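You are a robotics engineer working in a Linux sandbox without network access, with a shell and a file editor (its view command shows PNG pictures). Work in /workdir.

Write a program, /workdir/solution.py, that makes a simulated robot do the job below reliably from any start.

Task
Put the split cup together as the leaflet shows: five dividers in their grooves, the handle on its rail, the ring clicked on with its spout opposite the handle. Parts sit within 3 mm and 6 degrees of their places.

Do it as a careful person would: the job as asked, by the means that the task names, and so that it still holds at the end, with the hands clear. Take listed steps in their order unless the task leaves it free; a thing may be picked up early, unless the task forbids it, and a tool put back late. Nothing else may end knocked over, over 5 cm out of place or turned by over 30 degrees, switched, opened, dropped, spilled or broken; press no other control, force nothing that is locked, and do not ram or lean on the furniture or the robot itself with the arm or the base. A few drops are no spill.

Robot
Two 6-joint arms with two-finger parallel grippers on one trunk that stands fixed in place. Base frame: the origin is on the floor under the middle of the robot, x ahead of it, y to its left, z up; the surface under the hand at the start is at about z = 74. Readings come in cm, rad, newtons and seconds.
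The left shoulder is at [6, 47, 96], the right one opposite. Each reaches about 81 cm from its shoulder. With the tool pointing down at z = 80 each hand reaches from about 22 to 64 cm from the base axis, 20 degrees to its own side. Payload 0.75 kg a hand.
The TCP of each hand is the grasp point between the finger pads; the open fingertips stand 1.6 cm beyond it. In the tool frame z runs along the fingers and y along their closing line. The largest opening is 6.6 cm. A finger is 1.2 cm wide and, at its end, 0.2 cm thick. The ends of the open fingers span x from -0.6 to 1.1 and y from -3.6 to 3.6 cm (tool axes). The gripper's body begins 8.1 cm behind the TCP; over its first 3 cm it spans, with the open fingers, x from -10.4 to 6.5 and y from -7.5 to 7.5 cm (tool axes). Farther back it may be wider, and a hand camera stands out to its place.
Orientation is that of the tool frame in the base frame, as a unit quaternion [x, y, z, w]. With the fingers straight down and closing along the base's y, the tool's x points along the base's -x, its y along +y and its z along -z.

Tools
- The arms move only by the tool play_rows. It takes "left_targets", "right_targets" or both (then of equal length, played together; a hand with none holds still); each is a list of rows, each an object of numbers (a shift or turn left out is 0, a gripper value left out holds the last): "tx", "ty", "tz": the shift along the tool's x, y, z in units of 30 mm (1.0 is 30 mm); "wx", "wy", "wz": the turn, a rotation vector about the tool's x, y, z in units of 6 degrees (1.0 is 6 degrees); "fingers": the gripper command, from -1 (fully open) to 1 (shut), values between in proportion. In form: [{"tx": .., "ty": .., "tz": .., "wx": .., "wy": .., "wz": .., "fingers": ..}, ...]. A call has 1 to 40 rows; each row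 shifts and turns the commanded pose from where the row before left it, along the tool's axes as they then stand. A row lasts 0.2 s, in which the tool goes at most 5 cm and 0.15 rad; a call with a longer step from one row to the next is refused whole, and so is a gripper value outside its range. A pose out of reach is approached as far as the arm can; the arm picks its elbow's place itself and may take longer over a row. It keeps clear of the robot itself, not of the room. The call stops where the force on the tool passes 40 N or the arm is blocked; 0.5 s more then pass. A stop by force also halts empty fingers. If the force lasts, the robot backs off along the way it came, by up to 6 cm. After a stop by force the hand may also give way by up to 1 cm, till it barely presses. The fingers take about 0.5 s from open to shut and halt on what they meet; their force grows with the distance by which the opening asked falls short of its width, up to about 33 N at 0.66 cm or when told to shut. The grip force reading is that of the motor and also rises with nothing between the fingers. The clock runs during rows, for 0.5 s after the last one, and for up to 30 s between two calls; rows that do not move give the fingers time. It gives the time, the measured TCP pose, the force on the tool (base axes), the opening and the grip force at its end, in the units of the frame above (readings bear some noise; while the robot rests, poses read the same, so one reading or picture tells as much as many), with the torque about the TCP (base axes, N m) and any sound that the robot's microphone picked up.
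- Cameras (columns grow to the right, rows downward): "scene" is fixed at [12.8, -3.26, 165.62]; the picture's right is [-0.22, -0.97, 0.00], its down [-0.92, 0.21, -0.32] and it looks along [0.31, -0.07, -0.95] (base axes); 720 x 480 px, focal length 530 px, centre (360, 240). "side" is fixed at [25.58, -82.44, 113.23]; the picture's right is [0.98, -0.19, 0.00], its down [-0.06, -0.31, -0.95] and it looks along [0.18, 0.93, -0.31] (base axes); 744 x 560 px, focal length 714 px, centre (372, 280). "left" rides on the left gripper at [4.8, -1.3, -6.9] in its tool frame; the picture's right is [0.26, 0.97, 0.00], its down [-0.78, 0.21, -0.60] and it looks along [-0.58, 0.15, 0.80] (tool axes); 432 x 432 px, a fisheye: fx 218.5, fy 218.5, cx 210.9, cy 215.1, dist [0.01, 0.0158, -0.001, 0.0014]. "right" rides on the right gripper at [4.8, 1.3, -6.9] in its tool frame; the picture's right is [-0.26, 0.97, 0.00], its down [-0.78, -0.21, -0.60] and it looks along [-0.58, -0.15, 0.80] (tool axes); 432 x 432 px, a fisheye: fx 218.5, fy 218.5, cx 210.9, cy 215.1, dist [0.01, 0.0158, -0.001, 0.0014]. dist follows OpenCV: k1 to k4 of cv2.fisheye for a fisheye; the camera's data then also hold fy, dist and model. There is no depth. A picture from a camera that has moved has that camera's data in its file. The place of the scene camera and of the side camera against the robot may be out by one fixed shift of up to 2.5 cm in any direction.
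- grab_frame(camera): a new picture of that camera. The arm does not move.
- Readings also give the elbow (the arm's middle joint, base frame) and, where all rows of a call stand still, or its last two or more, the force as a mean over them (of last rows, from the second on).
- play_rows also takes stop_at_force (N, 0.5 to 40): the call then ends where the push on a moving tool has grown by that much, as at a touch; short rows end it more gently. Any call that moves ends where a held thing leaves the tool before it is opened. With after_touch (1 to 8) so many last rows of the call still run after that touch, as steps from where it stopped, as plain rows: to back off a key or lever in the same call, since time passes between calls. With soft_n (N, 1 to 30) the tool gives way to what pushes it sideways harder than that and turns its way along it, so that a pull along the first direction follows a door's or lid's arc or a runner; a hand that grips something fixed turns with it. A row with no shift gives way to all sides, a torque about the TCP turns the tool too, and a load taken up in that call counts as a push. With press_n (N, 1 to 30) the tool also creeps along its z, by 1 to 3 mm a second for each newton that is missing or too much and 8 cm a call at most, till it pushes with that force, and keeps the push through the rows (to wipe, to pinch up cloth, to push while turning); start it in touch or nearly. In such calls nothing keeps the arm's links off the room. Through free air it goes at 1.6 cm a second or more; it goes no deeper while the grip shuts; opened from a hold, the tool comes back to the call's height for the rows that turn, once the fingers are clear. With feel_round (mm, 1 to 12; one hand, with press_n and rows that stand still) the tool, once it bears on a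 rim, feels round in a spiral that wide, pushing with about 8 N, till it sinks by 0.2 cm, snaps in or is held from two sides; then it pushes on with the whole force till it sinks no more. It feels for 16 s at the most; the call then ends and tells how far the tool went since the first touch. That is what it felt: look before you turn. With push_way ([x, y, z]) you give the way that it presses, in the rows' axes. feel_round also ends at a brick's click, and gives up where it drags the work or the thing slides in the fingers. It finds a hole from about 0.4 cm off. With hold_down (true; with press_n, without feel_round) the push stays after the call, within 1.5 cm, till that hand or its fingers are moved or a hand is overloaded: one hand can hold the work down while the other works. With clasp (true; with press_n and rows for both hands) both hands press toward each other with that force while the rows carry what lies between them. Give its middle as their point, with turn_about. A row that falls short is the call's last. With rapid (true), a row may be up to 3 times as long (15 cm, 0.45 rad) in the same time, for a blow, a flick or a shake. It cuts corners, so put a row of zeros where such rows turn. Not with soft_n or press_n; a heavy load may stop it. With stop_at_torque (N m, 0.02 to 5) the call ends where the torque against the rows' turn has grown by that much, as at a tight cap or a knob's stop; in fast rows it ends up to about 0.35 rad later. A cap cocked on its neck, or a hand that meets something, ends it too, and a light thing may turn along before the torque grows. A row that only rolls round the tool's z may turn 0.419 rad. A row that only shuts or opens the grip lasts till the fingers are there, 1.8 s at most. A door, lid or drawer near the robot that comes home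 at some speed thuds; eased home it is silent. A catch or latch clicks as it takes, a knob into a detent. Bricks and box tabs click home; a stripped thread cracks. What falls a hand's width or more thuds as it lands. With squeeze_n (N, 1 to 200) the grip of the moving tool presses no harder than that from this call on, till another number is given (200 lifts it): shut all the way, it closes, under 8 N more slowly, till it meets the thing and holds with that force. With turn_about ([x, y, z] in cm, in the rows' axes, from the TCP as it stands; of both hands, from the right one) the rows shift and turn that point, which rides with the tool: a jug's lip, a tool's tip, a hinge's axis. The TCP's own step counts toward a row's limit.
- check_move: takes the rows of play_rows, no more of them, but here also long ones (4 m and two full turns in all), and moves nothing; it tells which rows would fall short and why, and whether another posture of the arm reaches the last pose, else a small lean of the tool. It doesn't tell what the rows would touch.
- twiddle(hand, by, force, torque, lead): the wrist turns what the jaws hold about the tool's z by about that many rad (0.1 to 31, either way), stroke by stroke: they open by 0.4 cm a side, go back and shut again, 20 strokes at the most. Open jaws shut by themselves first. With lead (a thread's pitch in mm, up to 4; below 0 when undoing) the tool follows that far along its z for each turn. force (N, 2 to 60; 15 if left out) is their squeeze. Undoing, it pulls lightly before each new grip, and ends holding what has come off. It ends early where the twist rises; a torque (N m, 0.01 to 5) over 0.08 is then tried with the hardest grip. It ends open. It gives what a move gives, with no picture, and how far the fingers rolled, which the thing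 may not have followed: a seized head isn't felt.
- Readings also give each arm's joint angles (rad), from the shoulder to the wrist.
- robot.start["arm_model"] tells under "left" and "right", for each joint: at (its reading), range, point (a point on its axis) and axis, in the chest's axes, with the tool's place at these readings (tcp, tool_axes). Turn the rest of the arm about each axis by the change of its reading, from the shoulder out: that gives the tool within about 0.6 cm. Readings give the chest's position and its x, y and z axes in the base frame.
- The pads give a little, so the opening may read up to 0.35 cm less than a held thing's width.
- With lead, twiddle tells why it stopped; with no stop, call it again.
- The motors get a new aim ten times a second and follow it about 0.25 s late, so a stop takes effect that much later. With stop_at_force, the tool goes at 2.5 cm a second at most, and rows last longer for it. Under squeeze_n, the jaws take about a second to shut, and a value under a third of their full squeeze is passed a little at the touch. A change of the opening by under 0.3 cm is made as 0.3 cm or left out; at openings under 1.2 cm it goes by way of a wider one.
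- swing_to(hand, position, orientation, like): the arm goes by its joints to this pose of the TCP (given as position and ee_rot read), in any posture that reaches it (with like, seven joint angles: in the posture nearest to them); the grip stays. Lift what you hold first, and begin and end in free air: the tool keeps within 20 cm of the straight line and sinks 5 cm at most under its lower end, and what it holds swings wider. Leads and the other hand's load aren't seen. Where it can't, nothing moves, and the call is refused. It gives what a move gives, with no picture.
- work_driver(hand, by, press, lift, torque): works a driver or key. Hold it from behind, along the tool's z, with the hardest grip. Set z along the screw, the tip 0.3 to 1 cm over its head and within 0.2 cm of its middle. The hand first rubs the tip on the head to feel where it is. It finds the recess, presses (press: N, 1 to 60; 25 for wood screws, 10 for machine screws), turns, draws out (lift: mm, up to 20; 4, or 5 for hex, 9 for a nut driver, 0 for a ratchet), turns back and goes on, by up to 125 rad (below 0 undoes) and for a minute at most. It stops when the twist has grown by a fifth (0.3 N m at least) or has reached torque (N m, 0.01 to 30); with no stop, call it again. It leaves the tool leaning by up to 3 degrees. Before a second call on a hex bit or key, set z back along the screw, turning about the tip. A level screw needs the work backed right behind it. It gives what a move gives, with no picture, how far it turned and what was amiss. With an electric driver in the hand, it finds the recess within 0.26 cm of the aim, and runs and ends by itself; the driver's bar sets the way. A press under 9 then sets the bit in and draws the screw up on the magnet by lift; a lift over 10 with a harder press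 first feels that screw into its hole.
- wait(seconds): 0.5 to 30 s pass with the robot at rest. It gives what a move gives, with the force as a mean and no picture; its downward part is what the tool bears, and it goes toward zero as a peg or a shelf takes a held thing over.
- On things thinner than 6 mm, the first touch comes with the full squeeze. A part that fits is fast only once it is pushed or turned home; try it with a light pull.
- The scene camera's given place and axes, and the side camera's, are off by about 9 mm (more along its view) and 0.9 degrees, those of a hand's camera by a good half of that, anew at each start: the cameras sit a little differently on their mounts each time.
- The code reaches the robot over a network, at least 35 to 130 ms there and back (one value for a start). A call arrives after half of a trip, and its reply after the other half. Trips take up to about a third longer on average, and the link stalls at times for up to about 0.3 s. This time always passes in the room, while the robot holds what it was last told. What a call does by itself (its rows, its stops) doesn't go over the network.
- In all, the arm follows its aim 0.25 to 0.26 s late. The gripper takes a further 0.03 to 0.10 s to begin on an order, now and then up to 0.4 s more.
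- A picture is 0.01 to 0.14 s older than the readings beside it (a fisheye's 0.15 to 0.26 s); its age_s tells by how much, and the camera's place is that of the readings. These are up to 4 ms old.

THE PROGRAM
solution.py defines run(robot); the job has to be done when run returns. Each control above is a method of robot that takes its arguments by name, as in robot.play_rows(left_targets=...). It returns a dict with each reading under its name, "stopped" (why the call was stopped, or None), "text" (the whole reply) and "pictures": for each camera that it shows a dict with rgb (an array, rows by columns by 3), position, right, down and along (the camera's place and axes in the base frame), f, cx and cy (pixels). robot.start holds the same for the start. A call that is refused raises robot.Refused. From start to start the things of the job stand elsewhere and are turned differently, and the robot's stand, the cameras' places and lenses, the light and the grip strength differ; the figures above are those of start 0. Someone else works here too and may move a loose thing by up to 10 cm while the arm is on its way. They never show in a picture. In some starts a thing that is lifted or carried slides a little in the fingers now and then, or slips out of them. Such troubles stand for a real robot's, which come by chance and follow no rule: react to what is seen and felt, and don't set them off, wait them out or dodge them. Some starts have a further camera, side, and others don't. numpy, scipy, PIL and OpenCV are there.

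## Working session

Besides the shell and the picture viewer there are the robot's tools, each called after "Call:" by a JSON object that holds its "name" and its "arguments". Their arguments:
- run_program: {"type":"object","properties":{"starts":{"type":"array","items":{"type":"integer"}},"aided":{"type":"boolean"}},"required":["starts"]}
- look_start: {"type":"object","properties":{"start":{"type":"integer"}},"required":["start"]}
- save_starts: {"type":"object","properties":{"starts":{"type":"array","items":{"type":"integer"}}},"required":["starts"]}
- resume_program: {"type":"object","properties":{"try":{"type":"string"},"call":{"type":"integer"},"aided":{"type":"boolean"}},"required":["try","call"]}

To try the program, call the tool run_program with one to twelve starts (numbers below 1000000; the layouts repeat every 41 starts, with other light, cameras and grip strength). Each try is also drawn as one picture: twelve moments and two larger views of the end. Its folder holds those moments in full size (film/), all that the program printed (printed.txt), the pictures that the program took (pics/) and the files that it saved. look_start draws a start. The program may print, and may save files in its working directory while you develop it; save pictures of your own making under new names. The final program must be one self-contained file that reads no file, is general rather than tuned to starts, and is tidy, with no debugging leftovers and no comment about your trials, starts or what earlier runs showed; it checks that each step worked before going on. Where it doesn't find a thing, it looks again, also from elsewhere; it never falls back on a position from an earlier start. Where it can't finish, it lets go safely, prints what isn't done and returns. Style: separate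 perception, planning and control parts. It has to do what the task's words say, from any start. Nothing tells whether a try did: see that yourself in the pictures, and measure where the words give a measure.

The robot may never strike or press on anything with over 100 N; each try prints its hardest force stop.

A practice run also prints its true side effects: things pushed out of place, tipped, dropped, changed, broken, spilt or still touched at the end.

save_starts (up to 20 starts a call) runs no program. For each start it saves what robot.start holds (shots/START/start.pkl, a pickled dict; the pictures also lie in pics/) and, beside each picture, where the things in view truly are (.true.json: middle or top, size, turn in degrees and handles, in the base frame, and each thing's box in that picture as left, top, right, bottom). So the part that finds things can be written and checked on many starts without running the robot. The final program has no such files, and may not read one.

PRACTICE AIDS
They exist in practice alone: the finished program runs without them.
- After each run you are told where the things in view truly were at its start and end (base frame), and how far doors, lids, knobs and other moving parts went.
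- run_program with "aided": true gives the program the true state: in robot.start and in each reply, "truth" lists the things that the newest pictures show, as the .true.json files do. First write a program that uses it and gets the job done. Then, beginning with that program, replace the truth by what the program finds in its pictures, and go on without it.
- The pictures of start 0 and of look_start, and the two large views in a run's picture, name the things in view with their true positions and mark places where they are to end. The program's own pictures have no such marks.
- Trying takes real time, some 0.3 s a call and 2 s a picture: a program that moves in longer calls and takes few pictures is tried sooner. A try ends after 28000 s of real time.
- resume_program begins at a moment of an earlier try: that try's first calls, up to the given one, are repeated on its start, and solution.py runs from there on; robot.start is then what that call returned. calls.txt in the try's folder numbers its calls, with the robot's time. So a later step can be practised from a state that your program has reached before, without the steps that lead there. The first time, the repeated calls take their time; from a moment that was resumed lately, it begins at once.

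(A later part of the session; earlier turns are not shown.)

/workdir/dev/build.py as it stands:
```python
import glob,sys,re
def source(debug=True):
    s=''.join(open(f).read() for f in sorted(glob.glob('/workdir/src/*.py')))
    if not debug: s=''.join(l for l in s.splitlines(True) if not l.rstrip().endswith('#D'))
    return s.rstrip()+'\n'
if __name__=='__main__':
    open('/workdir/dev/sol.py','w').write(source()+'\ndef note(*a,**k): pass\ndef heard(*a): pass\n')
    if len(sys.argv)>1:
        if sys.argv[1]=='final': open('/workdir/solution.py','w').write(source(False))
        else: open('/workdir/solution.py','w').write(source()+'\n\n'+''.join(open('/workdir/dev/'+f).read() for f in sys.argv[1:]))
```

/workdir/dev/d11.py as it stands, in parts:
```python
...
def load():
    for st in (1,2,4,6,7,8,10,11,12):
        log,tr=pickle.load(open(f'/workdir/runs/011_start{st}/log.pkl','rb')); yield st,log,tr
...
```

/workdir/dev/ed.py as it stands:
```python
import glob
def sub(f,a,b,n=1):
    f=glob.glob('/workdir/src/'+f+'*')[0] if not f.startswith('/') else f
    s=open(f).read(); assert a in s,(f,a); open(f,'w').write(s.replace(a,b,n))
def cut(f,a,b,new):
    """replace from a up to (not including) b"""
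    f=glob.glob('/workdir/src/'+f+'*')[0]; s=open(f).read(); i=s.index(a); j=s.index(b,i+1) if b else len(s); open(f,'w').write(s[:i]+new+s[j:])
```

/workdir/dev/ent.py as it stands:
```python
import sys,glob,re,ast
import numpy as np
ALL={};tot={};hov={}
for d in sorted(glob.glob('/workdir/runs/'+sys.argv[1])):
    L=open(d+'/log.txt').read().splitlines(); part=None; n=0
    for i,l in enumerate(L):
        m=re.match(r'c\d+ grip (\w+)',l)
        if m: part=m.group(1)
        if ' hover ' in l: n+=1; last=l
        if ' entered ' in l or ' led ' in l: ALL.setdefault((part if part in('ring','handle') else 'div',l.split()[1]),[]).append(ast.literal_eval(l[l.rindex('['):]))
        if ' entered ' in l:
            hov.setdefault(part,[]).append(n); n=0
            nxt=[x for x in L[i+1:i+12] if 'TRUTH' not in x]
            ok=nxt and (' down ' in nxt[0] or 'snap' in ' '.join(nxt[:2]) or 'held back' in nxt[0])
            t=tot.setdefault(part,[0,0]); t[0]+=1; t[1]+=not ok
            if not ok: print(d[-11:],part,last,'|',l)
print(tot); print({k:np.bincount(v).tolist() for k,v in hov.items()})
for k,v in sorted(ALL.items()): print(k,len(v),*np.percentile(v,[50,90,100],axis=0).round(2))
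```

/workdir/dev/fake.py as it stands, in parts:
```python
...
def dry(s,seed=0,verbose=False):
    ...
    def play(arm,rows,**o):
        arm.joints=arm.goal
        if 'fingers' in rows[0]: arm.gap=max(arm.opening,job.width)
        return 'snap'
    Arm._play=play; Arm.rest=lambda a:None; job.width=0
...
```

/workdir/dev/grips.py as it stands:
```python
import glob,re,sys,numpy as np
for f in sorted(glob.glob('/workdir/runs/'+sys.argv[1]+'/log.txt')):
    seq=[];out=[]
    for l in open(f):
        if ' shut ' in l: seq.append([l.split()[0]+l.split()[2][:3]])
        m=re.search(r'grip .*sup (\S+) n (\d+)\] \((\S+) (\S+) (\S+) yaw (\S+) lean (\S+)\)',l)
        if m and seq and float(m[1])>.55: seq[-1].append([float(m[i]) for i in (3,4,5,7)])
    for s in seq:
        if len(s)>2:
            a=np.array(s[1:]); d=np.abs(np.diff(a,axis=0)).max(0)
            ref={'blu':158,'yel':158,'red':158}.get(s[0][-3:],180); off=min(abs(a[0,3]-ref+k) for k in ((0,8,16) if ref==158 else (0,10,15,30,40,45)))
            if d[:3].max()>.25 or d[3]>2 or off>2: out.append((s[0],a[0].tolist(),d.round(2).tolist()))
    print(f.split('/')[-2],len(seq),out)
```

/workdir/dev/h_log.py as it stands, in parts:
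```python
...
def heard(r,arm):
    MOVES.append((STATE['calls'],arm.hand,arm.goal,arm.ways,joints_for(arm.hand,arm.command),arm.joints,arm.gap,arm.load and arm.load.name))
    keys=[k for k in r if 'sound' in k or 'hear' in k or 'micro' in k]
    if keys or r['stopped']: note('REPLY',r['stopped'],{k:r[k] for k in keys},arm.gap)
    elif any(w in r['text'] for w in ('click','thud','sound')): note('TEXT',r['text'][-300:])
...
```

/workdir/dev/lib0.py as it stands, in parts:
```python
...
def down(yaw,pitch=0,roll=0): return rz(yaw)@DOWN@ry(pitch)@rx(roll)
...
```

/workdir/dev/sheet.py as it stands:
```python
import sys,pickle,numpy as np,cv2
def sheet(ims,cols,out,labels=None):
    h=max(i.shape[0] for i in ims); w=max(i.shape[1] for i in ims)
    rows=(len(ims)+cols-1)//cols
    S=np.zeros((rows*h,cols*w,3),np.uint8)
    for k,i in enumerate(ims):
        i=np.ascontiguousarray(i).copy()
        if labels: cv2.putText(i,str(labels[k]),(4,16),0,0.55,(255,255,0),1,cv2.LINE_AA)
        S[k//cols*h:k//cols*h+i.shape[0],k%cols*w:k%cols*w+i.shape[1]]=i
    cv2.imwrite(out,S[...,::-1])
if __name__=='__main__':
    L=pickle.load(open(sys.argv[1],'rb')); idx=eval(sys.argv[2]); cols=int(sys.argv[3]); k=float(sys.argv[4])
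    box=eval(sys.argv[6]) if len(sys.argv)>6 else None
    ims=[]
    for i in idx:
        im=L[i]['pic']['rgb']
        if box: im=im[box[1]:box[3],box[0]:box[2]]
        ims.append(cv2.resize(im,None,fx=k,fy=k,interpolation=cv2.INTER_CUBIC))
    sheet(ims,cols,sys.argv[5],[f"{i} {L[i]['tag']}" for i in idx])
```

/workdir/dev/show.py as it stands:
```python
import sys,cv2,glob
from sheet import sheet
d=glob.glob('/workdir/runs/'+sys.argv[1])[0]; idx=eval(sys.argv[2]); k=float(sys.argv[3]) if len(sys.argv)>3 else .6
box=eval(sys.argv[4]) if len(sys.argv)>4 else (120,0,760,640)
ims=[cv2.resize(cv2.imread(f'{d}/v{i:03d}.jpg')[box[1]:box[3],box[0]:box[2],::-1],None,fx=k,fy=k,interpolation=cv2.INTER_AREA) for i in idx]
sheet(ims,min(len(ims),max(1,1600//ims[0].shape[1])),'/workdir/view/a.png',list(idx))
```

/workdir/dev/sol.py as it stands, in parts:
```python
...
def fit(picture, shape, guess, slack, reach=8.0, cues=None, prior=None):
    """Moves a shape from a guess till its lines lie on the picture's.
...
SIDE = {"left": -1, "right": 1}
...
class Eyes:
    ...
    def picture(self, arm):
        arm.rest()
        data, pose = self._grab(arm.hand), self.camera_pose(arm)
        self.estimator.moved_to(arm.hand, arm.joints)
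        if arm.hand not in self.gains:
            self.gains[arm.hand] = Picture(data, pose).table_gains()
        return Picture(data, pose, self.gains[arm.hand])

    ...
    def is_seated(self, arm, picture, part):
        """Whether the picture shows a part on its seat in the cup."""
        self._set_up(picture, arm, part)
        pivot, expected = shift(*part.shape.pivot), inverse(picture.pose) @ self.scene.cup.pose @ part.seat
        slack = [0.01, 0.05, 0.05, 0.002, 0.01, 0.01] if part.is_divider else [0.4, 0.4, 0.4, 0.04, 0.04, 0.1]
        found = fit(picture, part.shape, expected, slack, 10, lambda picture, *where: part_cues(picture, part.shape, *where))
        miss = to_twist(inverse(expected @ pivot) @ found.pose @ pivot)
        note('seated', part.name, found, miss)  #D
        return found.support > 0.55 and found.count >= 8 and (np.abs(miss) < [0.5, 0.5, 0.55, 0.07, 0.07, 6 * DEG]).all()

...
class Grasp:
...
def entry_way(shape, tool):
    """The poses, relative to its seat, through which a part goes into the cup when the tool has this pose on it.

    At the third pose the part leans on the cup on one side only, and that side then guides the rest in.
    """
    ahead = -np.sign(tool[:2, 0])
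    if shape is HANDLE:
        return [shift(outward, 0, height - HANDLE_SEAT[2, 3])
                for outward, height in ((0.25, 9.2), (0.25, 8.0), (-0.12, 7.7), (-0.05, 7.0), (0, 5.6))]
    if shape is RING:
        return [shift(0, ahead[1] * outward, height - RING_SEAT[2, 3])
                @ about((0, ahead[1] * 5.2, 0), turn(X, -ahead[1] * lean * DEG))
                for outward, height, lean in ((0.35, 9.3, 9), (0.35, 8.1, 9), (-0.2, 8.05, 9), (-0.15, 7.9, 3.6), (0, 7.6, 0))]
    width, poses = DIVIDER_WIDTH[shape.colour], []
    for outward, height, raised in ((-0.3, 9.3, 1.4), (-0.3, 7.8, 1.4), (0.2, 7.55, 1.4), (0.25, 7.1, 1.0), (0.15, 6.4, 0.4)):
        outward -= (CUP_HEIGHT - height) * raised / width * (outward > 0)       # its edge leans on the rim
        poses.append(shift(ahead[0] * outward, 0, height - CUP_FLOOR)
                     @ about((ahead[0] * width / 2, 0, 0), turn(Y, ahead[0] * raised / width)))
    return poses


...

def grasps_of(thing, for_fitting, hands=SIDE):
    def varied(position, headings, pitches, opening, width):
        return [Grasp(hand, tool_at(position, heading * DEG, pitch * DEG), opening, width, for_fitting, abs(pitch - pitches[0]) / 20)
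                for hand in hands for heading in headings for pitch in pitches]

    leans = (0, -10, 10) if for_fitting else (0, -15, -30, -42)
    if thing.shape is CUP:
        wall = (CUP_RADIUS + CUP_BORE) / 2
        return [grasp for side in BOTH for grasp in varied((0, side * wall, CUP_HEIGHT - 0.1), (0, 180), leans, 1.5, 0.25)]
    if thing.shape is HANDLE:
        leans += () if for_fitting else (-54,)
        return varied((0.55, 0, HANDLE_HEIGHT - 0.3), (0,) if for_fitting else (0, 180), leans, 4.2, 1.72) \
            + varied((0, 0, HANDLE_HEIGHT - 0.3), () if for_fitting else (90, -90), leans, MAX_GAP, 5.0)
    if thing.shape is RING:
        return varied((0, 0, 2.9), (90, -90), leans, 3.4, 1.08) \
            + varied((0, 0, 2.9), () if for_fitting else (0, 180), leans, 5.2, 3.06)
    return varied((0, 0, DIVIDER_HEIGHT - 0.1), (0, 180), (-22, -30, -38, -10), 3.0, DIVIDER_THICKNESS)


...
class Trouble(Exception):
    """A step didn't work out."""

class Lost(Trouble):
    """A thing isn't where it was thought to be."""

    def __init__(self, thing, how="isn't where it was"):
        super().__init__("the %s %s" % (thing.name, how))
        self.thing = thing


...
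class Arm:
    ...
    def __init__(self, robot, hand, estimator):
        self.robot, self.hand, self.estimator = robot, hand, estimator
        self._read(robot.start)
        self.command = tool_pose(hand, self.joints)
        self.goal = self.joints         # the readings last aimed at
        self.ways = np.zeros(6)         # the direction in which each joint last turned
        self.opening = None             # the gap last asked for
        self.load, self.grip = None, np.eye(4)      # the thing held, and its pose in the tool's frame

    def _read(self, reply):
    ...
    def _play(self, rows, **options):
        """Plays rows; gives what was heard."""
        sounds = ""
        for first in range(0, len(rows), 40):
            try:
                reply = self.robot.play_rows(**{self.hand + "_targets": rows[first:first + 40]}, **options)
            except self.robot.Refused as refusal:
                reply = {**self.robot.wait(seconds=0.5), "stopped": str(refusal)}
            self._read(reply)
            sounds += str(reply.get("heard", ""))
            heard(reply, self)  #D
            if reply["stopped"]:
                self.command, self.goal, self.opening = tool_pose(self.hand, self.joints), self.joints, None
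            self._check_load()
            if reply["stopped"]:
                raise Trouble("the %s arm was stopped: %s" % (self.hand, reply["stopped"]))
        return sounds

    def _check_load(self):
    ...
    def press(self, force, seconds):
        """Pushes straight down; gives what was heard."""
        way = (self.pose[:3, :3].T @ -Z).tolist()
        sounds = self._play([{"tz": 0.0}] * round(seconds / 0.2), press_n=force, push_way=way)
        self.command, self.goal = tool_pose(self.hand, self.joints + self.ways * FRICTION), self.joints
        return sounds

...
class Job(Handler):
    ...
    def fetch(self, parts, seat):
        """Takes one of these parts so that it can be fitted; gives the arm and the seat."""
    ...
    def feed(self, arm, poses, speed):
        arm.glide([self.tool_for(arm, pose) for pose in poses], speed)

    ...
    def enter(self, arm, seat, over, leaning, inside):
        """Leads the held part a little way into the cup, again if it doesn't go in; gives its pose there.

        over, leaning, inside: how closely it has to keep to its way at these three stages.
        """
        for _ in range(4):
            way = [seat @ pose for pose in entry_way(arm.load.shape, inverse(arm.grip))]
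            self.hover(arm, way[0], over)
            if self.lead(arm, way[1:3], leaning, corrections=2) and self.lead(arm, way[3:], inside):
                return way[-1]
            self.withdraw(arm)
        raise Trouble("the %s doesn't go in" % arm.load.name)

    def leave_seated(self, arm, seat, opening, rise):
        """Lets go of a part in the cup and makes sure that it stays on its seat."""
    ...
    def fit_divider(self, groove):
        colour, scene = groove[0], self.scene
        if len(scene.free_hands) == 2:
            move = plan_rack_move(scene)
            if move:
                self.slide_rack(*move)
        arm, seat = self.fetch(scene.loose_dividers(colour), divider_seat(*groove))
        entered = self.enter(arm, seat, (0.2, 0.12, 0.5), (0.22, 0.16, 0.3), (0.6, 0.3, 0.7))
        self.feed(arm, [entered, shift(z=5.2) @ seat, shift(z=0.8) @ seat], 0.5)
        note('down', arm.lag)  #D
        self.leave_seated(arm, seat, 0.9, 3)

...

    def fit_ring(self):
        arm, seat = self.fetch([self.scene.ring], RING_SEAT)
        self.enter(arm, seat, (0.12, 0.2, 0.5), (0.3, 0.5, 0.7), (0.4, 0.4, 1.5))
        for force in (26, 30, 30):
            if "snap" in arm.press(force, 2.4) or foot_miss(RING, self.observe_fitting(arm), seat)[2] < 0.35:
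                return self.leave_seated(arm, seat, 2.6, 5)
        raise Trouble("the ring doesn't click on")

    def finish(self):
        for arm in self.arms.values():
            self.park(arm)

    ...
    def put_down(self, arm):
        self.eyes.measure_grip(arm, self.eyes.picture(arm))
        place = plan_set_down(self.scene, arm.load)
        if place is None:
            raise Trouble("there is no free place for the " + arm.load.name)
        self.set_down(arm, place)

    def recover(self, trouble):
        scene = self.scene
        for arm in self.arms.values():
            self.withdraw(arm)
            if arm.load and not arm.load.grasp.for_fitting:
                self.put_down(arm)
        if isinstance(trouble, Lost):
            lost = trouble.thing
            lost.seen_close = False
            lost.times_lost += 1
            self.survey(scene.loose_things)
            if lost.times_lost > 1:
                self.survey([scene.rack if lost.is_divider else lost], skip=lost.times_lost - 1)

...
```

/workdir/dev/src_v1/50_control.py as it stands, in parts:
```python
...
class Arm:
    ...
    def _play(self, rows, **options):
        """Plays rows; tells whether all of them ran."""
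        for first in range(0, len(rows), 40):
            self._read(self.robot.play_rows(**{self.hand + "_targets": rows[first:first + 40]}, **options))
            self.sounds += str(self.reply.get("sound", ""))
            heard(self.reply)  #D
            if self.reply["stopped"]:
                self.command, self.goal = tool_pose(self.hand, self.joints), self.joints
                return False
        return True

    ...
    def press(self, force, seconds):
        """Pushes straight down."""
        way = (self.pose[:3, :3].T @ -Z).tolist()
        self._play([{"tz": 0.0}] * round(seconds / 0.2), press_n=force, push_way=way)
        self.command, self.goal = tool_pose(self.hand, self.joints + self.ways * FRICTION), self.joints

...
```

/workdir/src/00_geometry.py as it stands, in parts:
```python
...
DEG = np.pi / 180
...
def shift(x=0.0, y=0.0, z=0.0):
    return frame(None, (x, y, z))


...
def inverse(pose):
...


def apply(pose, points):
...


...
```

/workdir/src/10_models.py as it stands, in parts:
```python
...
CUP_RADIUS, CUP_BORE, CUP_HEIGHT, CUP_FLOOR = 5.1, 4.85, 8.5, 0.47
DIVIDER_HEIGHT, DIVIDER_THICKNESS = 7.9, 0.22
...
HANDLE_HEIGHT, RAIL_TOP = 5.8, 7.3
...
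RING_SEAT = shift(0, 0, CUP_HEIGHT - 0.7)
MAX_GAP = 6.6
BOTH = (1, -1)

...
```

```bash
cd /workdir/dev; cat > lg.sh <<'EOF'
#!/bin/bash
# lg.sh run from to [exclude]
awk -v a=$2 -v b=$3 '{c=substr($1,2)+0; if(c>=a&&c<=b) print}' /workdir/runs/$1/log.txt | grep -v "${4:-zzzz}" | cut -c1-135
EOF
chmod +x lg.sh; grep "seated ring" ../runs/022*/log.txt | cut -c9-; grep -h "seated handle" ../runs/022*/log.txt; grep -h "seated.*divider" ../runs/022*/log.txt | awk '{print $6,$8}' | sort | head -4; python3 ent.py '022*'; grep -n "shut ring" ../runs/022_start14/log.txt;
```

```text
022_start14/log.txt:c393 seated ring [sup 0.06 n 21] <-0.14 -0.13 -0.12 | 0.9 0.4 -3.7>
022_start14/log.txt:c396 seated ring [sup 0.68 n 347] <-0.93 -0.80 0.12 | 0.2 0.4 -12.9>
022_start14/log.txt:c399 seated ring [sup 0.90 n 583] <-0.95 -0.83 0.13 | 0.8 0.3 -13.1>
022_start15/log.txt:c321 seated ring [sup 0.86 n 354] <-0.51 0.42 0.16 | 0.6 0.4 -0.8>
022_start15/log.txt:c324 seated ring [sup 0.94 n 505] <-0.46 0.53 0.15 | 0.6 0.3 -0.8>
022_start15/log.txt:c327 seated ring [sup 0.93 n 664] <-0.63 0.64 0.23 | 0.6 0.2 -0.6>
022_start17/log.txt:c337 seated ring [sup 0.93 n 368] <-0.04 0.02 0.18 | 0.4 -0.3 0.2>
022_start18/log.txt:c315 seated ring [sup 0.91 n 390] <0.13 -0.24 0.05 | 1.0 0.1 0.2>
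022_start19/log.txt:c347 seated ring [sup 0.93 n 355] <-0.43 0.44 0.13 | 0.1 0.6 -0.7>
022_start20/log.txt:c274 seated ring [sup 0.95 n 399] <-0.02 0.70 0.15 | -0.4 -0.2 2.3>
022_start20/log.txt:c277 seated ring [sup 0.91 n 469] <-0.02 0.70 0.15 | -0.1 -0.1 2.2>
022_start20/log.txt:c280 seated ring [sup 0.94 n 660] <0.10 0.58 0.18 | -0.6 -0.1 2.3>
022_start21/log.txt:c279 seated ring [sup 0.92 n 382] <0.07 0.15 0.11 | -0.4 1.6 0.7>
022_start22/log.txt:c326 seated ring [sup 0.92 n 404] <0.25 -0.38 0.22 | 0.8 0.1 -0.8>
022_start23/log.txt:c281 seated ring [sup 0.91 n 357] <-0.17 0.65 0.04 | -0.5 -0.2 1.2>
022_start23/log.txt:c284 seated ring [sup 0.89 n 473] <-0.28 0.59 0.07 | -0.9 -0.2 1.3>
022_start23/log.txt:c287 seated ring [sup 0.92 n 645] <-0.24 0.60 0.09 | -0.7 -0.3 1.4>
022_start25/log.txt:c314 seated ring [sup 0.89 n 375] <-0.54 0.66 0.13 | -0.2 0.5 0.9>
022_start25/log.txt:c317 seated ring [sup 0.90 n 473] <-0.61 0.69 0.20 | 0.6 0.1 0.7>
022_start25/log.txt:c320 seated ring [sup 0.89 n 515] <-0.78 0.77 0.27 | 0.3 -0.1 0.9>
022_start26/log.txt:c324 seated ring [sup 0.97 n 400] <-0.29 0.32 0.12 | -0.7 0.5 0.8>
022_start27/log.txt:c311 seated ring [sup 0.87 n 321] <-0.36 0.28 0.18 | -0.4 0.4 -0.3>
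c269 seated handle [sup 0.95 n 101] <-0.05 0.06 -0.06 | -0.6 0.7 0.9>
c289 seated handle [sup 0.95 n 120] <-0.07 -0.01 -0.02 | -0.8 0.3 -1.2>
c299 seated handle [sup 0.83 n 81] <0.04 0.15 -0.10 | -1.2 1.5 0.9>
c283 seated handle [sup 0.88 n 133] <-0.07 -0.04 0.02 | -1.1 -0.0 0.4>
c308 seated handle [sup 0.82 n 98] <0.13 -0.11 -0.28 | -1.5 0.1 0.7>
c242 seated handle [sup 0.87 n 148] <-0.10 -0.13 -0.10 | -1.1 0.3 -2.5>
c245 seated handle [sup 0.90 n 53] <-0.29 0.13 -0.23 | -0.3 -0.1 3.6>
c292 seated handle [sup 0.90 n 55] <-0.05 -0.04 0.12 | 0.1 0.0 0.0>
c247 seated handle [sup 0.84 n 98] <0.12 -0.08 -0.26 | -1.2 0.2 0.6>
c282 seated handle [sup 0.84 n 92] <0.03 -0.05 -0.06 | -1.0 0.7 -1.1>
c291 seated handle [sup 0.93 n 151] <-0.10 0.08 -0.08 | 0.3 0.0 0.3>
c280 seated handle [sup 0.96 n 101] <-0.04 -0.04 -0.08 | -0.2 0.7 -0.6>
0.00 0]
0.00 0]
0.28 5]
0.50 7]
022_start14 ring c294 hover [0.04, 0.07, 0.09] | c300 entered 1.03 <0.01 -0.13 1.04 | 0.0 0.3 0.4> [0.05, 0.17, 1.08]
022_start14 ring c321 hover [0.03, 0.02, 0.24] | c327 entered 1.11 <0.00 -0.13 1.05 | 0.2 0.3 0.5> [0.05, 0.17, 1.08]
022_start14 ring c352 hover [0.0, 0.1, 0.12] | c358 entered 1.00 <-0.11 -0.23 1.02 | 0.1 0.6 0.4> [0.14, 0.26, 1.08]
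022_start14 ring c380 hover [0.05, 0.06, 0.16] | c386 entered 0.40 <0.06 -0.07 0.39 | -0.5 0.1 0.0> [0.06, 0.07, 0.45]
{'blue': [12, 0], 'yellow': [24, 0], 'red': [24, 0], 'handle': [12, 0], 'ring': [15, 4]}
{'blue': [0, 9, 3], 'yellow': [0, 18, 6], 'red': [0, 12, 9, 3], 'handle': [0, 9, 2, 1], 'ring': [0, 13, 2]}
('div', 'entered') 60 [0.11 0.05 0.14] [0.18 0.1  0.29] [0.21 0.13 0.42]
('div', 'led') 86 [0.11 0.08 0.09] [0.26 0.19 0.26] [0.78 0.34 1.58]
('handle', 'entered') 12 [0.04 0.06 0.06] [0.07 0.12 0.35] [0.16 0.14 0.38]
('handle', 'led') 15 [0.09 0.09 0.08] [0.17 0.17 0.24] [0.3  0.24 0.34]
('ring', 'entered') 15 [0.08 0.09 0.53] [0.14 0.17 1.08] [0.14 0.26 1.08]
('ring', 'led') 15 [0.09 0.11 0.18] [0.14 0.19 0.26] [0.17 0.33 0.61]
276:c281 shut ring 1.10 -0.27 <-0.13 -0.35 -0.20 | 0.5 -0.6 0.1>
```

```bash
cd /workdir/dev; ./lg.sh 022_start14 281 393 "TRUTH.*divider" | grep -v "grip ring.*zzz" | awk 'NR<48 || NR>88'; grep -B3 -A8 "led.*1\.58" ../runs/022*/log.txt | cut -c9-150
```

```text
c281 shut ring 1.10 -0.27 <-0.13 -0.35 -0.20 | 0.5 -0.6 0.1>
c285    TRUTH spout ring (34.7, -3.5, 87.5, 170.0, 11, 85.1, 90.0)
c285 grip ring [sup 0.88 n 289] (-0.20 -0.01 2.65 yaw 90.0 lean 179.1) #98
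c285 locate cup [sup 0.83 n 176] #99
c288    TRUTH spout ring (36.9, -3.3, 85.9, 172.0, 10, 83.6, 88.2)
c288 grip ring [sup 0.93 n 303] (-0.20 -0.01 2.64 yaw 90.0 lean 179.2) #100
c288 locate cup [sup 0.63 n 138] #101
c294    TRUTH spout ring (36.9, -3.4, 85.2, 172.0, 10, 82.9, 87.5)
c294 grip ring [sup 0.91 n 299] (-0.20 -0.00 2.64 yaw 90.0 lean 179.3) #102
c294 locate cup [sup 0.61 n 132] #103
c294 hover [0.04, 0.07, 0.09]
c297    TRUTH split cup (35.2, -3.9, 78.2, 172.0, 0, 74.0, 82.5)
c297    TRUTH spout ring (36.7, -3.8, 84.1, 173.0, 9, 81.9, 86.4)
c297 grip ring [sup 0.95 n 305] (-0.19 -0.00 2.62 yaw 90.1 lean 179.4) #104
c297 locate cup [sup 0.55 n 102] #105
c297 led 0.05 <0.15 -0.13 0.09 | 0.0 0.0 0.2> [0.17, 0.17, 0.07]
c300    TRUTH split cup (35.3, -3.8, 78.2, 172.0, 0, 74.0, 82.5)
c300    TRUTH cup handle (28.3, -2.8, 78.1, 172.0, 1, 75.1, 81.0)
c300    TRUTH spout ring (36.9, -3.8, 83.8, 173.0, 0, 82.5, 85.2)
c300 grip ring [sup 0.91 n 297] (-0.19 0.01 2.61 yaw 90.0 lean 179.9) #106
c300 locate cup [sup 0.55 n 91] #107
c300 entered 1.03 <0.01 -0.13 1.04 | 0.0 0.3 0.4> [0.05, 0.17, 1.08]
c303    TRUTH split cup (35.9, -3.0, 78.2, 172.0, 0, 74.0, 82.5)
c303    TRUTH cup handle (28.9, -2.0, 78.1, 172.0, 1, 75.1, 81.0)
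c303    TRUTH spout ring (37.5, -2.9, 83.5, 173.0, 6, 81.6, 85.5)
c303 grip ring [sup 0.87 n 258] (0.02 0.04 2.62 yaw 90.2 lean 171.0) #108
c303 locate cup [sup 0.01 n 2] #109
c306    TRUTH split cup (36.1, -2.7, 78.2, 172.0, 0, 74.0, 82.5)
c306    TRUTH cup handle (29.1, -1.8, 78.1, 172.0, 1, 75.1, 81.0)
c306    TRUTH spout ring (37.7, -2.6, 83.5, 173.0, 6, 81.6, 85.5)
c306 grip ring [sup 0.85 n 251] (0.03 0.04 2.59 yaw 90.2 lean 170.4) #110
c306 locate cup [sup 0.01 n 2] #111
c309    TRUTH cup handle (29.1, -1.7, 78.1, 172.0, 1, 75.1, 81.0)
c309 grip ring [sup 0.84 n 243] (0.04 0.05 2.58 yaw 90.2 lean 170.1) #112
c309 locate cup [sup 0.03 n 6] #113
c309 TROUBLE the ring doesn't click on
c313    TRUTH split cup (35.6, -3.5, 78.2, 170.0, 0, 74.0, 82.5)
c313    TRUTH cup handle (28.6, -2.3, 78.1, 170.0, 1, 75.1, 81.0)
c313    TRUTH spout ring (36.6, -4.0, 86.0, 172.0, 6, 84.1, 88.0)
c313 grip ring [sup 0.90 n 298] (-0.09 0.00 2.58 yaw 90.2 lean 175.9) #114
c313 locate cup [sup 0.70 n 173] #115
c316    TRUTH spout ring (37.3, -3.1, 85.8, 170.0, 10, 83.6, 88.1)
c316 grip ring [sup 0.92 n 302] (-0.09 0.00 2.56 yaw 90.2 lean 175.8) #116
c316 locate cup [sup 0.64 n 136] #117
c321    TRUTH spout ring (37.3, -3.1, 84.9, 171.0, 11, 82.6, 87.3)
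c321 grip ring [sup 0.90 n 302] (-0.09 0.01 2.72 yaw 90.2 lean 175.0) #118
c321 locate cup [sup 0.60 n 126] #119
c352 locate cup [sup 0.05 n 6] #137
c352 hover [0.0, 0.1, 0.12]
c355    TRUTH split cup (36.2, -3.2, 78.2, 168.0, 0, 74.0, 82.5)
c355    TRUTH cup handle (29.3, -1.8, 78.1, 168.0, 1, 75.1, 81.0)
c355    TRUTH spout ring (37.3, -3.2, 84.5, 171.0, 8, 82.3, 86.7)
c355 grip ring [sup 0.86 n 259] (0.05 0.02 2.26 yaw 90.0 lean 172.5) #138
c355 locate cup [sup 0.11 n 21] #139
c355 led 0.48 <-0.01 -0.21 0.52 | -1.3 0.4 0.4> [0.04, 0.33, 0.61]
c358    TRUTH spout ring (37.5, -3.3, 83.8, 170.0, 1, 82.4, 85.3)
c358 grip ring [sup 0.84 n 249] (0.07 0.03 2.23 yaw 90.0 lean 171.6) #140
c358 locate cup [sup 0.28 n 44] #141
c358 entered 1.00 <-0.11 -0.23 1.02 | 0.1 0.6 0.4> [0.14, 0.26, 1.08]
c361    TRUTH split cup (37.1, -2.2, 78.2, 168.0, 0, 74.0, 82.5)
c361    TRUTH cup handle (30.2, -0.7, 78.1, 168.0, 1, 75.1, 81.0)
c361    TRUTH spout ring (38.3, -2.2, 83.7, 170.0, 7, 81.4, 86.0)
c361 grip ring [sup 0.77 n 201] (0.20 -0.04 2.21 yaw 89.5 lean 165.4) #142
c361 locate cup [sup 0.02 n 3] #143
c364    TRUTH split cup (37.3, -1.9, 78.2, 168.0, 0, 74.0, 82.5)
c364    TRUTH cup handle (30.4, -0.3, 78.1, 168.0, 1, 75.1, 81.0)
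c364    TRUTH spout ring (38.5, -1.9, 83.7, 170.0, 7, 81.4, 86.0)
c364 grip ring [sup 0.78 n 209] (0.22 -0.04 2.18 yaw 89.5 lean 164.2) #144
c364 locate cup [sup 0.02 n 4] #145
c367    TRUTH split cup (37.4, -1.7, 78.2, 168.0, 0, 74.0, 82.5)
c367    TRUTH cup handle (30.5, -0.2, 78.1, 168.0, 1, 75.1, 81.0)
c367    TRUTH spout ring (38.6, -1.8, 83.7, 170.0, 7, 81.4, 86.0)
c367 grip ring [sup 0.79 n 204] (0.24 -0.04 2.16 yaw 89.5 lean 163.6) #146
c367 locate cup [sup 0.02 n 3] #147
c367 TROUBLE the ring doesn't click on
c371    TRUTH split cup (35.8, -3.4, 78.2, 166.0, 0, 74.0, 82.5)
c371    TRUTH cup handle (29.0, -1.6, 78.1, 166.0, 1, 75.1, 81.0)
c371    TRUTH spout ring (36.7, -4.0, 85.1, 170.0, 9, 82.8, 87.4)
c371 grip ring [sup 0.72 n 197] (0.21 -0.06 2.20 yaw 89.7 lean 165.2) #148
c371 locate cup [sup 0.77 n 138] #149
c374    TRUTH spout ring (37.4, -3.5, 85.5, 165.0, 8, 83.3, 87.7)
c374 grip ring [sup 0.76 n 212] (0.20 -0.06 2.19 yaw 89.8 lean 165.7) #150
c374 locate cup [sup 0.59 n 128] #151
c380    TRUTH spout ring (37.6, -3.1, 85.4, 166.0, 8, 83.3, 87.6)
c380 grip ring [sup 0.80 n 221] (0.19 -0.06 2.18 yaw 89.8 lean 166.1) #152
c380 locate cup [sup 0.61 n 123] #153
c380 hover [0.05, 0.06, 0.16]
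c383    TRUTH spout ring (37.5, -3.6, 84.2, 166.0, 8, 82.0, 86.3)
c383 grip ring [sup 0.84 n 230] (0.16 -0.05 2.12 yaw 89.7 lean 166.8) #154
c383 locate cup [sup 0.53 n 104] #155
c383 led 0.07 <-0.06 -0.12 0.15 | -1.0 0.0 0.3> [0.09, 0.18, 0.22]
c386    TRUTH split cup (35.9, -3.3, 78.2, 167.0, 0, 74.0, 82.5)
c386    TRUTH cup handle (29.0, -1.6, 78.1, 167.0, 1, 75.1, 81.0)
c386    TRUTH spout ring (37.5, -3.6, 83.3, 166.0, 1, 81.8, 84.7)
c386 grip ring [sup 0.85 n 230] (0.15 -0.05 2.11 yaw 89.7 lean 167.0) #156
c386 locate cup [sup 0.60 n 76] #157
c386 entered 0.40 <0.06 -0.07 0.39 | -0.5 0.1 0.0> [0.06, 0.07, 0.45]
c389    TRUTH split cup (36.8, -2.0, 78.2, 167.0, 0, 74.0, 82.5)
c389    TRUTH cup handle (30.0, -0.3, 78.1, 167.0, 1, 75.1, 81.0)
c389    TRUTH spout ring (38.4, -2.4, 83.2, 166.0, 1, 81.7, 84.6)
c389 grip ring [sup 0.80 n 195] (0.23 -0.01 2.09 yaw 89.5 lean 163.2) #158
c389 locate cup [sup 0.05 n 8] #159
c393    TRUTH split cup (37.0, -2.7, 78.2, 166.0, 0, 74.0, 82.5)
c393    TRUTH cup handle (30.1, -1.0, 78.1, 166.0, 1, 75.1, 81.0)
c393    TRUTH spout ring (38.4, -3.3, 83.2, 153.0, 0, 81.8, 84.5)
c393 seated ring [sup 0.06 n 21] <-0.14 -0.13 -0.12 | 0.9 0.4 -3.7>
022_start15/log.txt-c116    TRUTH yellow divider (50.8, -14.8, 85.5, -119.0, 10, 80.9, 90.1)
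022_start15/log.txt-c116 grip yellow divider [sup 0.86 n 74] (4.13 -0.10 8.71 yaw -0.1 lean 149.2) #37
022_start15/log.txt-c116 locate cup [sup 0.92 n 220] #38
022_start15/log.txt:c116 led -0.39 <-0.10 -0.11 -1.41 | -0.6 -2.4 0.4> [0.16, 0.14, 1.58]
022_start15/log.txt-c120    TRUTH yellow divider (50.8, -15.3, 91.5, -120.0, 8, 87.0, 95.9)
022_start15/log.txt-c120 grip yellow divider [sup 0.87 n 89] (4.05 -0.09 8.69 yaw -0.1 lean 149.4) #39
022_start15/log.txt-c120 locate cup [sup 0.98 n 248] #40
022_start15/log.txt-c123    TRUTH yellow divider (50.7, -15.4, 89.1, -120.0, 7, 84.6, 93.6)
022_start15/log.txt-c123 grip yellow divider [sup 0.89 n 91] (4.03 -0.08 8.68 yaw -0.1 lean 149.5) #41
022_start15/log.txt-c123 locate cup [sup 0.95 n 234] #42
022_start15/log.txt-c128    TRUTH yellow divider (50.6, -15.2, 88.5, -119.0, 8, 84.0, 93.0)
022_start15/log.txt-c128 grip yellow divider [sup 0.88 n 90] (4.04 -0.07 8.65 yaw -0.1 lean 149.4) #43
```

```bash
cd /workdir/dev; grep -n "slipped" ../runs/022_start27/log.txt; ./lg.sh 022_start27 20 62 "TRUTH.*divider"; python3 - <<'EOF'
import pickle,__main__
from sol import *
__main__.Fit=Fit
st,REC,C=pickle.load(open('/workdir/runs/022_start27/rec.pkl','rb'))
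for i,(n,r) in enumerate(REC[26:46],27):
    if n!='grab_frame': print(i,n,r['t'],r.get('stopped'),r.get('heard'),r['right_finger_gap'],r['right_grasp_force'],r['right_position'],r['left_finger_gap'],len(r['kw'].get('right_targets',[])))
EOF
```

```text
24:c42 TROUBLE the cup slipped out of the fingers
c23 locate cup [sup 0.88 n 225] #4
c23 examine right 0 0.77 3.27 0.97
c27 locate cup [sup 0.85 n 198] #5
c27 examine left 180 -0.25 4.78 2.40
c27 cup plan (34.00 -2.00 74.00 yaw -60.0 lean 0.0) right 0.50 1.62 59.96
c32 locate cup [sup 0.84 n 141] #6
c32 approach cup right 6 0.65
c36 locate cup [sup 0.84 n 136] #7
c36 approach cup right 2.60 0.08
c38 shut cup 0.25 -0.02 <-0.02 0.06 0.03 | 0.0 -0.0 -0.2>
c41    TRUTH split cup (48.2, -7.6, 81.4, -59.0, 0, 77.1, 85.7)
c41 grip cup [sup 0.72 n 83] (0.43 -5.01 8.39 yaw -0.0 lean 179.8) #8
c42 REPLY stopped in row 10 (right hand): the held thing left the tool; the commanded pose is now the measured one {} 0.00
c42 TROUBLE the cup slipped out of the fingers
c44    TRUTH split cup (37.1, -3.5, 78.2, -76.0, 0, 74.0, 82.5)
c44 rack 0.89 (47.50 15.75 74.00 yaw -80.0 lean 0.0)
c44 spot cup [sup 1.00 n 209] (35.88 -1.79 73.84 yaw -77.4 lean 0.1)
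c44 spot ring [sup 0.97 n 652] (51.25 -25.08 73.96 yaw -3.6 lean 0.1)
c44 spot handle [sup 0.86 n 141] (38.81 -26.13 73.88 yaw 39.1 lean 0.2)
c47 rack 0.80 (48.75 15.00 74.00 yaw -77.0 lean 0.0)
c47 locate blue divider [sup 0.84 n 111] #9
c52 locate cup [sup 0.88 n 227] #10
c52 examine right 0 0.06 5.26 3.63
c52 cup plan (34.00 -2.00 74.00 yaw -60.0 lean 0.0) right 0.27 1.68 2.57
c55 locate cup [sup 0.92 n 231] #11
c55 examine right 0 0.40 4.03 1.80
c60 locate blue divider [sup 0.70 n 81] #12
c60 approach blue divider left 6 0.51
28 play_rows 72.4 None None 6.59 0.0 [29.15, -57.36, 105.3] 6.59 0
29 play_rows 73.7 None None 1.5 0.1 [29.17, -57.38, 105.3] 6.59 2
30 play_rows 80.3 None None 1.5 0.1 [43.75, -10.34, 87.1] 6.59 30
31 wait 81.4 None None 1.5 0.1 [43.76, -10.33, 87.1] 6.59 0
33 play_rows 83.1 None None 1.5 0.0 [43.63, -9.79, 85.06] 6.59 4
34 play_rows 85.1 None None 1.5 0.0 [43.63, -9.73, 84.85] 6.59 7
35 wait 86.1 None None 1.5 0.2 [43.62, -9.73, 84.82] 6.59 0
37 play_rows 88.3 None None 1.5 0.0 [43.7, -9.76, 82.42] 6.59 6
38 play_rows 89.4 None None 0.25 32.5 [43.71, -9.75, 82.4] 6.59 2
39 play_rows 91.4 None None 0.25 32.7 [43.58, -9.88, 85.53] 6.59 7
40 wait 92.4 None None 0.25 32.8 [43.6, -9.87, 85.57] 6.59 0
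42 play_rows 96.2 stopped in row 10 (right hand): the held thing left the tool; the commanded pose is now the measured one None 0.0 25.3 [30.13, -4.49, 86.12] 6.59 11
43 play_rows 102.2 None None 0.0 26.3 [29.97, -57.58, 105.44] 6.59 27
45 play_rows 108.8 None None 0.0 25.8 [29.9, -57.56, 105.42] 6.59 0
46 wait 109.9 None None 0.0 25.8 [29.89, -57.55, 105.42] 6.59 0
```

```bash
cd /workdir/dev; python3 show.py 022_start14 "(99,103,105)" 1.0 "(150,60,680,560)"; for d in ../runs/022*; do awk '/shut ring/{f=1} f&&/locate cup/{printf "%s ",$5} /led/&&f{print ""; exit}' $d/log.txt; done
```

```text
0.83 0.63 0.61 0.55 
0.88 0.75 0.64 0.57 
0.92 0.78 0.71 0.58 
0.97 0.82 0.72 0.58 
0.85 0.60 0.56 0.65 0.60 
0.83 0.71 0.68 0.47 
0.84 0.56 0.47 0.35 
0.82 0.68 0.51 0.48 
0.89 0.69 0.67 0.46 
0.90 0.69 0.72 0.49 
0.93 0.78 0.69 0.43 
0.97 0.73 0.62 0.55 
```

View /workdir/view/a.png

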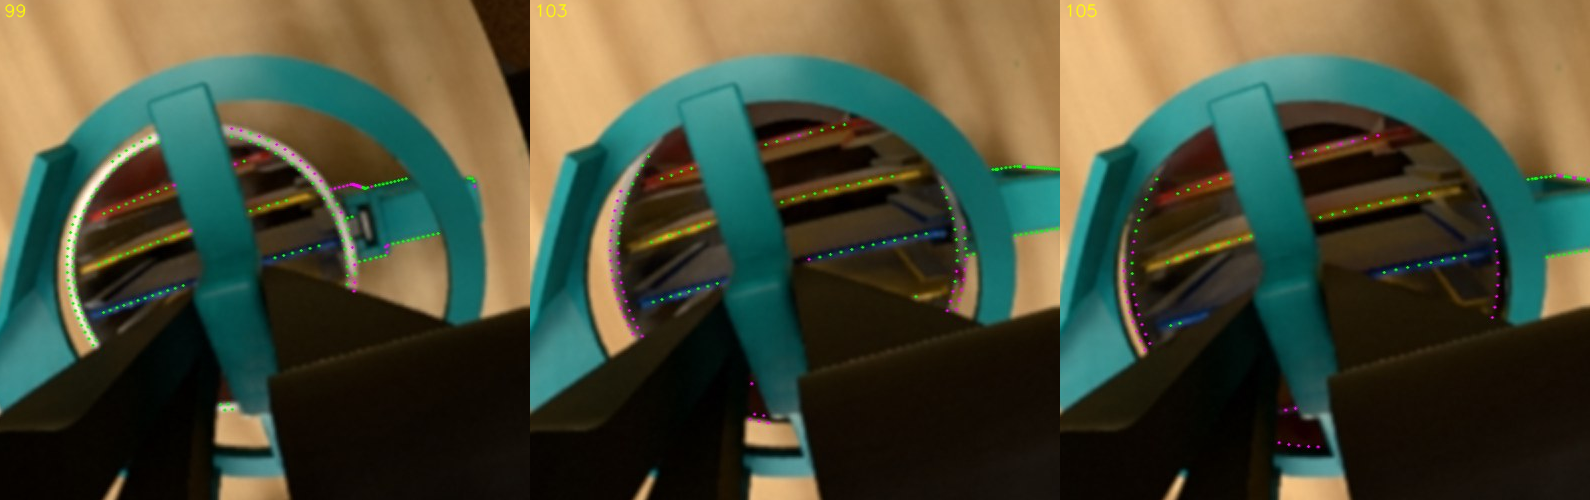

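```bash
cd /workdir/dev; cat > e.py <<'EOF'
from ed import *
sub('40',"((0.35, 9.3, 9), (0.35, 8.1, 9), (-0.2, 8.05, 9), (-0.15, 7.9, 3.6), (0, 7.6, 0))",
    "((0.35, 9.3, 9), (0.35, 8.1, 9), (-0.3, 8.0, 9), (-0.35, 7.9, 3.6), (-0.25, 7.6, 0))")
sub('40',"varied((0, 0, DIVIDER_HEIGHT - 0.1), (0, 180), (-22, -30, -38, -10), 3.0","varied((0, 0, DIVIDER_HEIGHT - 1.0), (0, 180), (-22, -30, -38, -10), 3.0")
sub('40',"varied((0.55, 0, HANDLE_HEIGHT - 0.3), (0,)","varied((0.55, 0, HANDLE_HEIGHT - 0.7), (0,)")
sub('40',"""def grasps_of(thing, for_fitting, hands=SIDE):""","""def grasps_of(thing, for_fitting, hands=SIDE):""")
sub('40',"""        wall = (CUP_RADIUS + CUP_BORE) / 2
        return [grasp for side in BOTH for grasp in varied((0, side * wall, CUP_HEIGHT - 0.1), (0, 180), leans, 1.5, 0.25)]""",
"""        wall = (CUP_RADIUS + CUP_BORE) / 2
        return [grasp for side in BOTH for grasp in varied((0, side * wall, CUP_HEIGHT - 0.1), (0, 180), leans, 1.5, 0.25)]""")
sub('50','''        self.opening = None             # the gap last asked for
''','''        self.opening = None             # the gap last asked for
        self.sounds = ""                # all that was heard while the arm moved
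''')
sub('50','''        """Plays rows; gives what was heard."""
        sounds = ""
''','')
sub('50','''            sounds += str''','''            self.sounds += str''')
sub('50','''reply["stopped"]))
        return sounds
''','''reply["stopped"]))
''')
sub('50','''        """Pushes straight down; gives what was heard."""''','''        """Pushes straight down."""''')
sub('50','''        sounds = self._play([{"tz"''','''        self._play([{"tz"''')
sub('50''','''self.joints
        return sounds
''','''self.joints
''')
sub('50','''class Lost(Trouble):''','''class Misfit(Trouble):
    """A held part doesn't go onto its seat."""


class Lost(Trouble):''')
cut('60','    def fit_ring','    def finish','''    def fit_ring(self):
        arm, seat = self.fetch([self.scene.ring], RING_SEAT)
        arm.sounds = ""
        self.enter(arm, seat, (0.12, 0.2, 0.5), (0.3, 0.35, 0.5), (0.4, 0.6, 0.8))
        for force in (26, 30, 30):
            arm.press(force, 2.4)
            if "snap" in arm.sounds:
                return self.leave_seated(arm, seat, 2.6, 5)
        raise Misfit("the ring doesn't click on")

''')
sub('60','''raise Trouble("the %s doesn't go in"''','''raise Misfit("the %s doesn't go in"''')
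sub('60','''            if arm.load and not arm.load.grasp.for_fitting:
                self.put_down(arm)
        if isinstance(trouble, Lost):''','''            take_anew = arm.load and isinstance(trouble, Misfit) and not arm.load.is_divider
            if take_anew or (arm.load and not arm.load.grasp.for_fitting):
                self.put_down(arm)
        if isinstance(trouble, Lost):''')
sub('60','''        self.feed(arm, [entered, shift(z=5.2) @ seat, shift(z=0.8) @ seat], 0.5)
''','''        fingertips = apply(inverse(arm.grip), FINGERTIP)[2] + seat[2, 3]
        self.feed(arm, [entered, shift(z=5.2) @ seat, shift(z=max(0.3, CUP_HEIGHT - 1.1 - fingertips)) @ seat], 0.5)
''')
sub('10','''MAX_GAP = 6.6
''','''MAX_GAP, FINGERTIP = 6.6, np.array([0.42, 0, 1.59])
''')
sub('35','''        return found.support > 0.55 and found.count >= 8 and (np.abs(miss) < [0.5, 0.5, 0.55, 0.07, 0.07, 6 * DEG]).all()''',
'''        drift = 2.5 if part is self.scene.ring else 0.5     # pressing the ring on drags the cup, whose rim is then hidden
        return found.support > 0.55 and found.count >= 8 and (np.abs(miss) < [drift, drift, 0.55, 0.07, 0.07, 6 * DEG]).all()''')
sub('35','''        pivot, expected = shift(*part.shape.pivot), inverse(picture.pose) @ self.scene.cup.pose @ part.seat
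''','''        pivot, expected = shift(*part.shape.pivot), inverse(picture.pose) @ self.scene.cup.pose @ part.seat
        guess = inverse(picture.pose) @ part.pose if part is self.scene.ring else expected
''')
sub('35','found = fit(picture, part.shape, expected, slack, 10,','found = fit(picture, part.shape, guess, slack, 12,')
sub('/workdir/dev/fake.py',"        return 'snap'","        arm.sounds+='snap'")
EOF
python3 e.py; python3 build.py h_log.py; grep -h -B1 -A3 "seated.*divider \[sup 0.[0-5]" ../runs/022*/log.txt | grep -v TRUTH | cut -c1-110; grep -l "seated.*divider \[sup 0.[0-5]" ../runs/022*/log.txt; python3 grips.py '022*' | cut -c1-250
```

```text
c232 locate cup [sup 0.84 n 228] #81
c232 seated red divider [sup 0.00 n 0] <0.00 0.00 0.00 | -0.0 -0.0 0.0>
c235 locate cup [sup 0.93 n 273] #82
c235 seated red divider [sup 1.00 n 18] <-0.00 0.06 0.02 | -0.0 -0.0 0.0>
c239 locate handle [sup 0.93 n 149] #83
--
c191 locate cup [sup 0.83 n 242] #73
c191 seated red divider [sup 0.56 n 9] <-0.00 0.03 0.01 | -0.0 -0.0 0.0>
c195 rack 0.73 (37.75 31.50 74.00 yaw -57.0 lean 0.0)
c195 locate red divider [sup 0.86 n 76] #74
c195 approach red divider left 6 1.18
--
c272 locate cup [sup 0.72 n 182] #99
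c272 seated red divider [sup 0.50 n 7] <-0.00 -0.02 -0.00 | 0.0 -0.0 0.0>
c275 locate cup [sup 0.80 n 242] #100
c275 seated red divider [sup 1.00 n 18] <-0.00 -0.04 -0.01 | 0.0 0.0 -0.1>
c280 locate handle [sup 0.82 n 164] #101
--
c175 locate cup [sup 0.88 n 251] #61
c175 seated red divider [sup 0.28 n 5] <0.00 0.02 0.00 | -0.0 -0.0 0.0>
c178 locate cup [sup 0.91 n 272] #62
c178 seated red divider [sup 1.00 n 18] <-0.00 0.03 0.01 | -0.0 -0.0 0.0>
c182 rack 0.70 (36.25 22.00 74.00 yaw -113.0 lean 0.0)
--
c242 locate cup [sup 0.74 n 191] #83
c242 seated red divider [sup 0.00 n 0] <-0.00 -0.01 -0.00 | 0.0 -0.0 0.0>
c245 locate cup [sup 0.84 n 269] #84
c245 seated red divider [sup 1.00 n 18] <-0.00 -0.00 -0.00 | 0.0 0.0 -0.1>
c250 locate handle [sup 0.82 n 183] #85
../runs/022_start14/log.txt
../runs/022_start17/log.txt
../runs/022_start19/log.txt
../runs/022_start23/log.txt
../runs/022_start27/log.txt
022_start14 8 [('c281rin', [-0.2, -0.01, 2.65, 179.1], [0.26, 0.09, 0.39, 9.3])]
022_start15 7 [('c93yel', [3.55, -0.06, 7.65, 150.2], [0.42, 0.07, 0.96, 2.1]), ('c150yel', [3.88, -0.07, 7.87, 152.3], [0.03, 0.01, 0.02, 0.3])]
022_start17 8 [('c145red', [3.12, -0.0, 7.36, 157.6], [0.19, 0.01, 0.31, 3.2]), ('c202red', [1.25, -0.0, 7.6, 170.1], [0.01, 0.01, 0.02, 0.1])]
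022_start18 7 []
022_start19 8 [('c318rin', [-0.19, 0.0, 2.85, 179.4], [0.01, 0.01, 0.64, 2.3])]
022_start20 7 [('c146red', [3.78, -0.16, 7.51, 153.3], [0.04, 0.01, 0.03, 0.4])]
022_start21 7 []
022_start22 8 []
022_start23 7 []
022_start25 7 [('c135yel', [2.83, 0.01, 7.23, 157.6], [0.12, 0.01, 0.68, 2.2])]
022_start26 8 []
022_start27 8 [('c145yel', [3.09, 0.01, 7.25, 157.4], [0.09, 0.07, 0.71, 0.6])]
```

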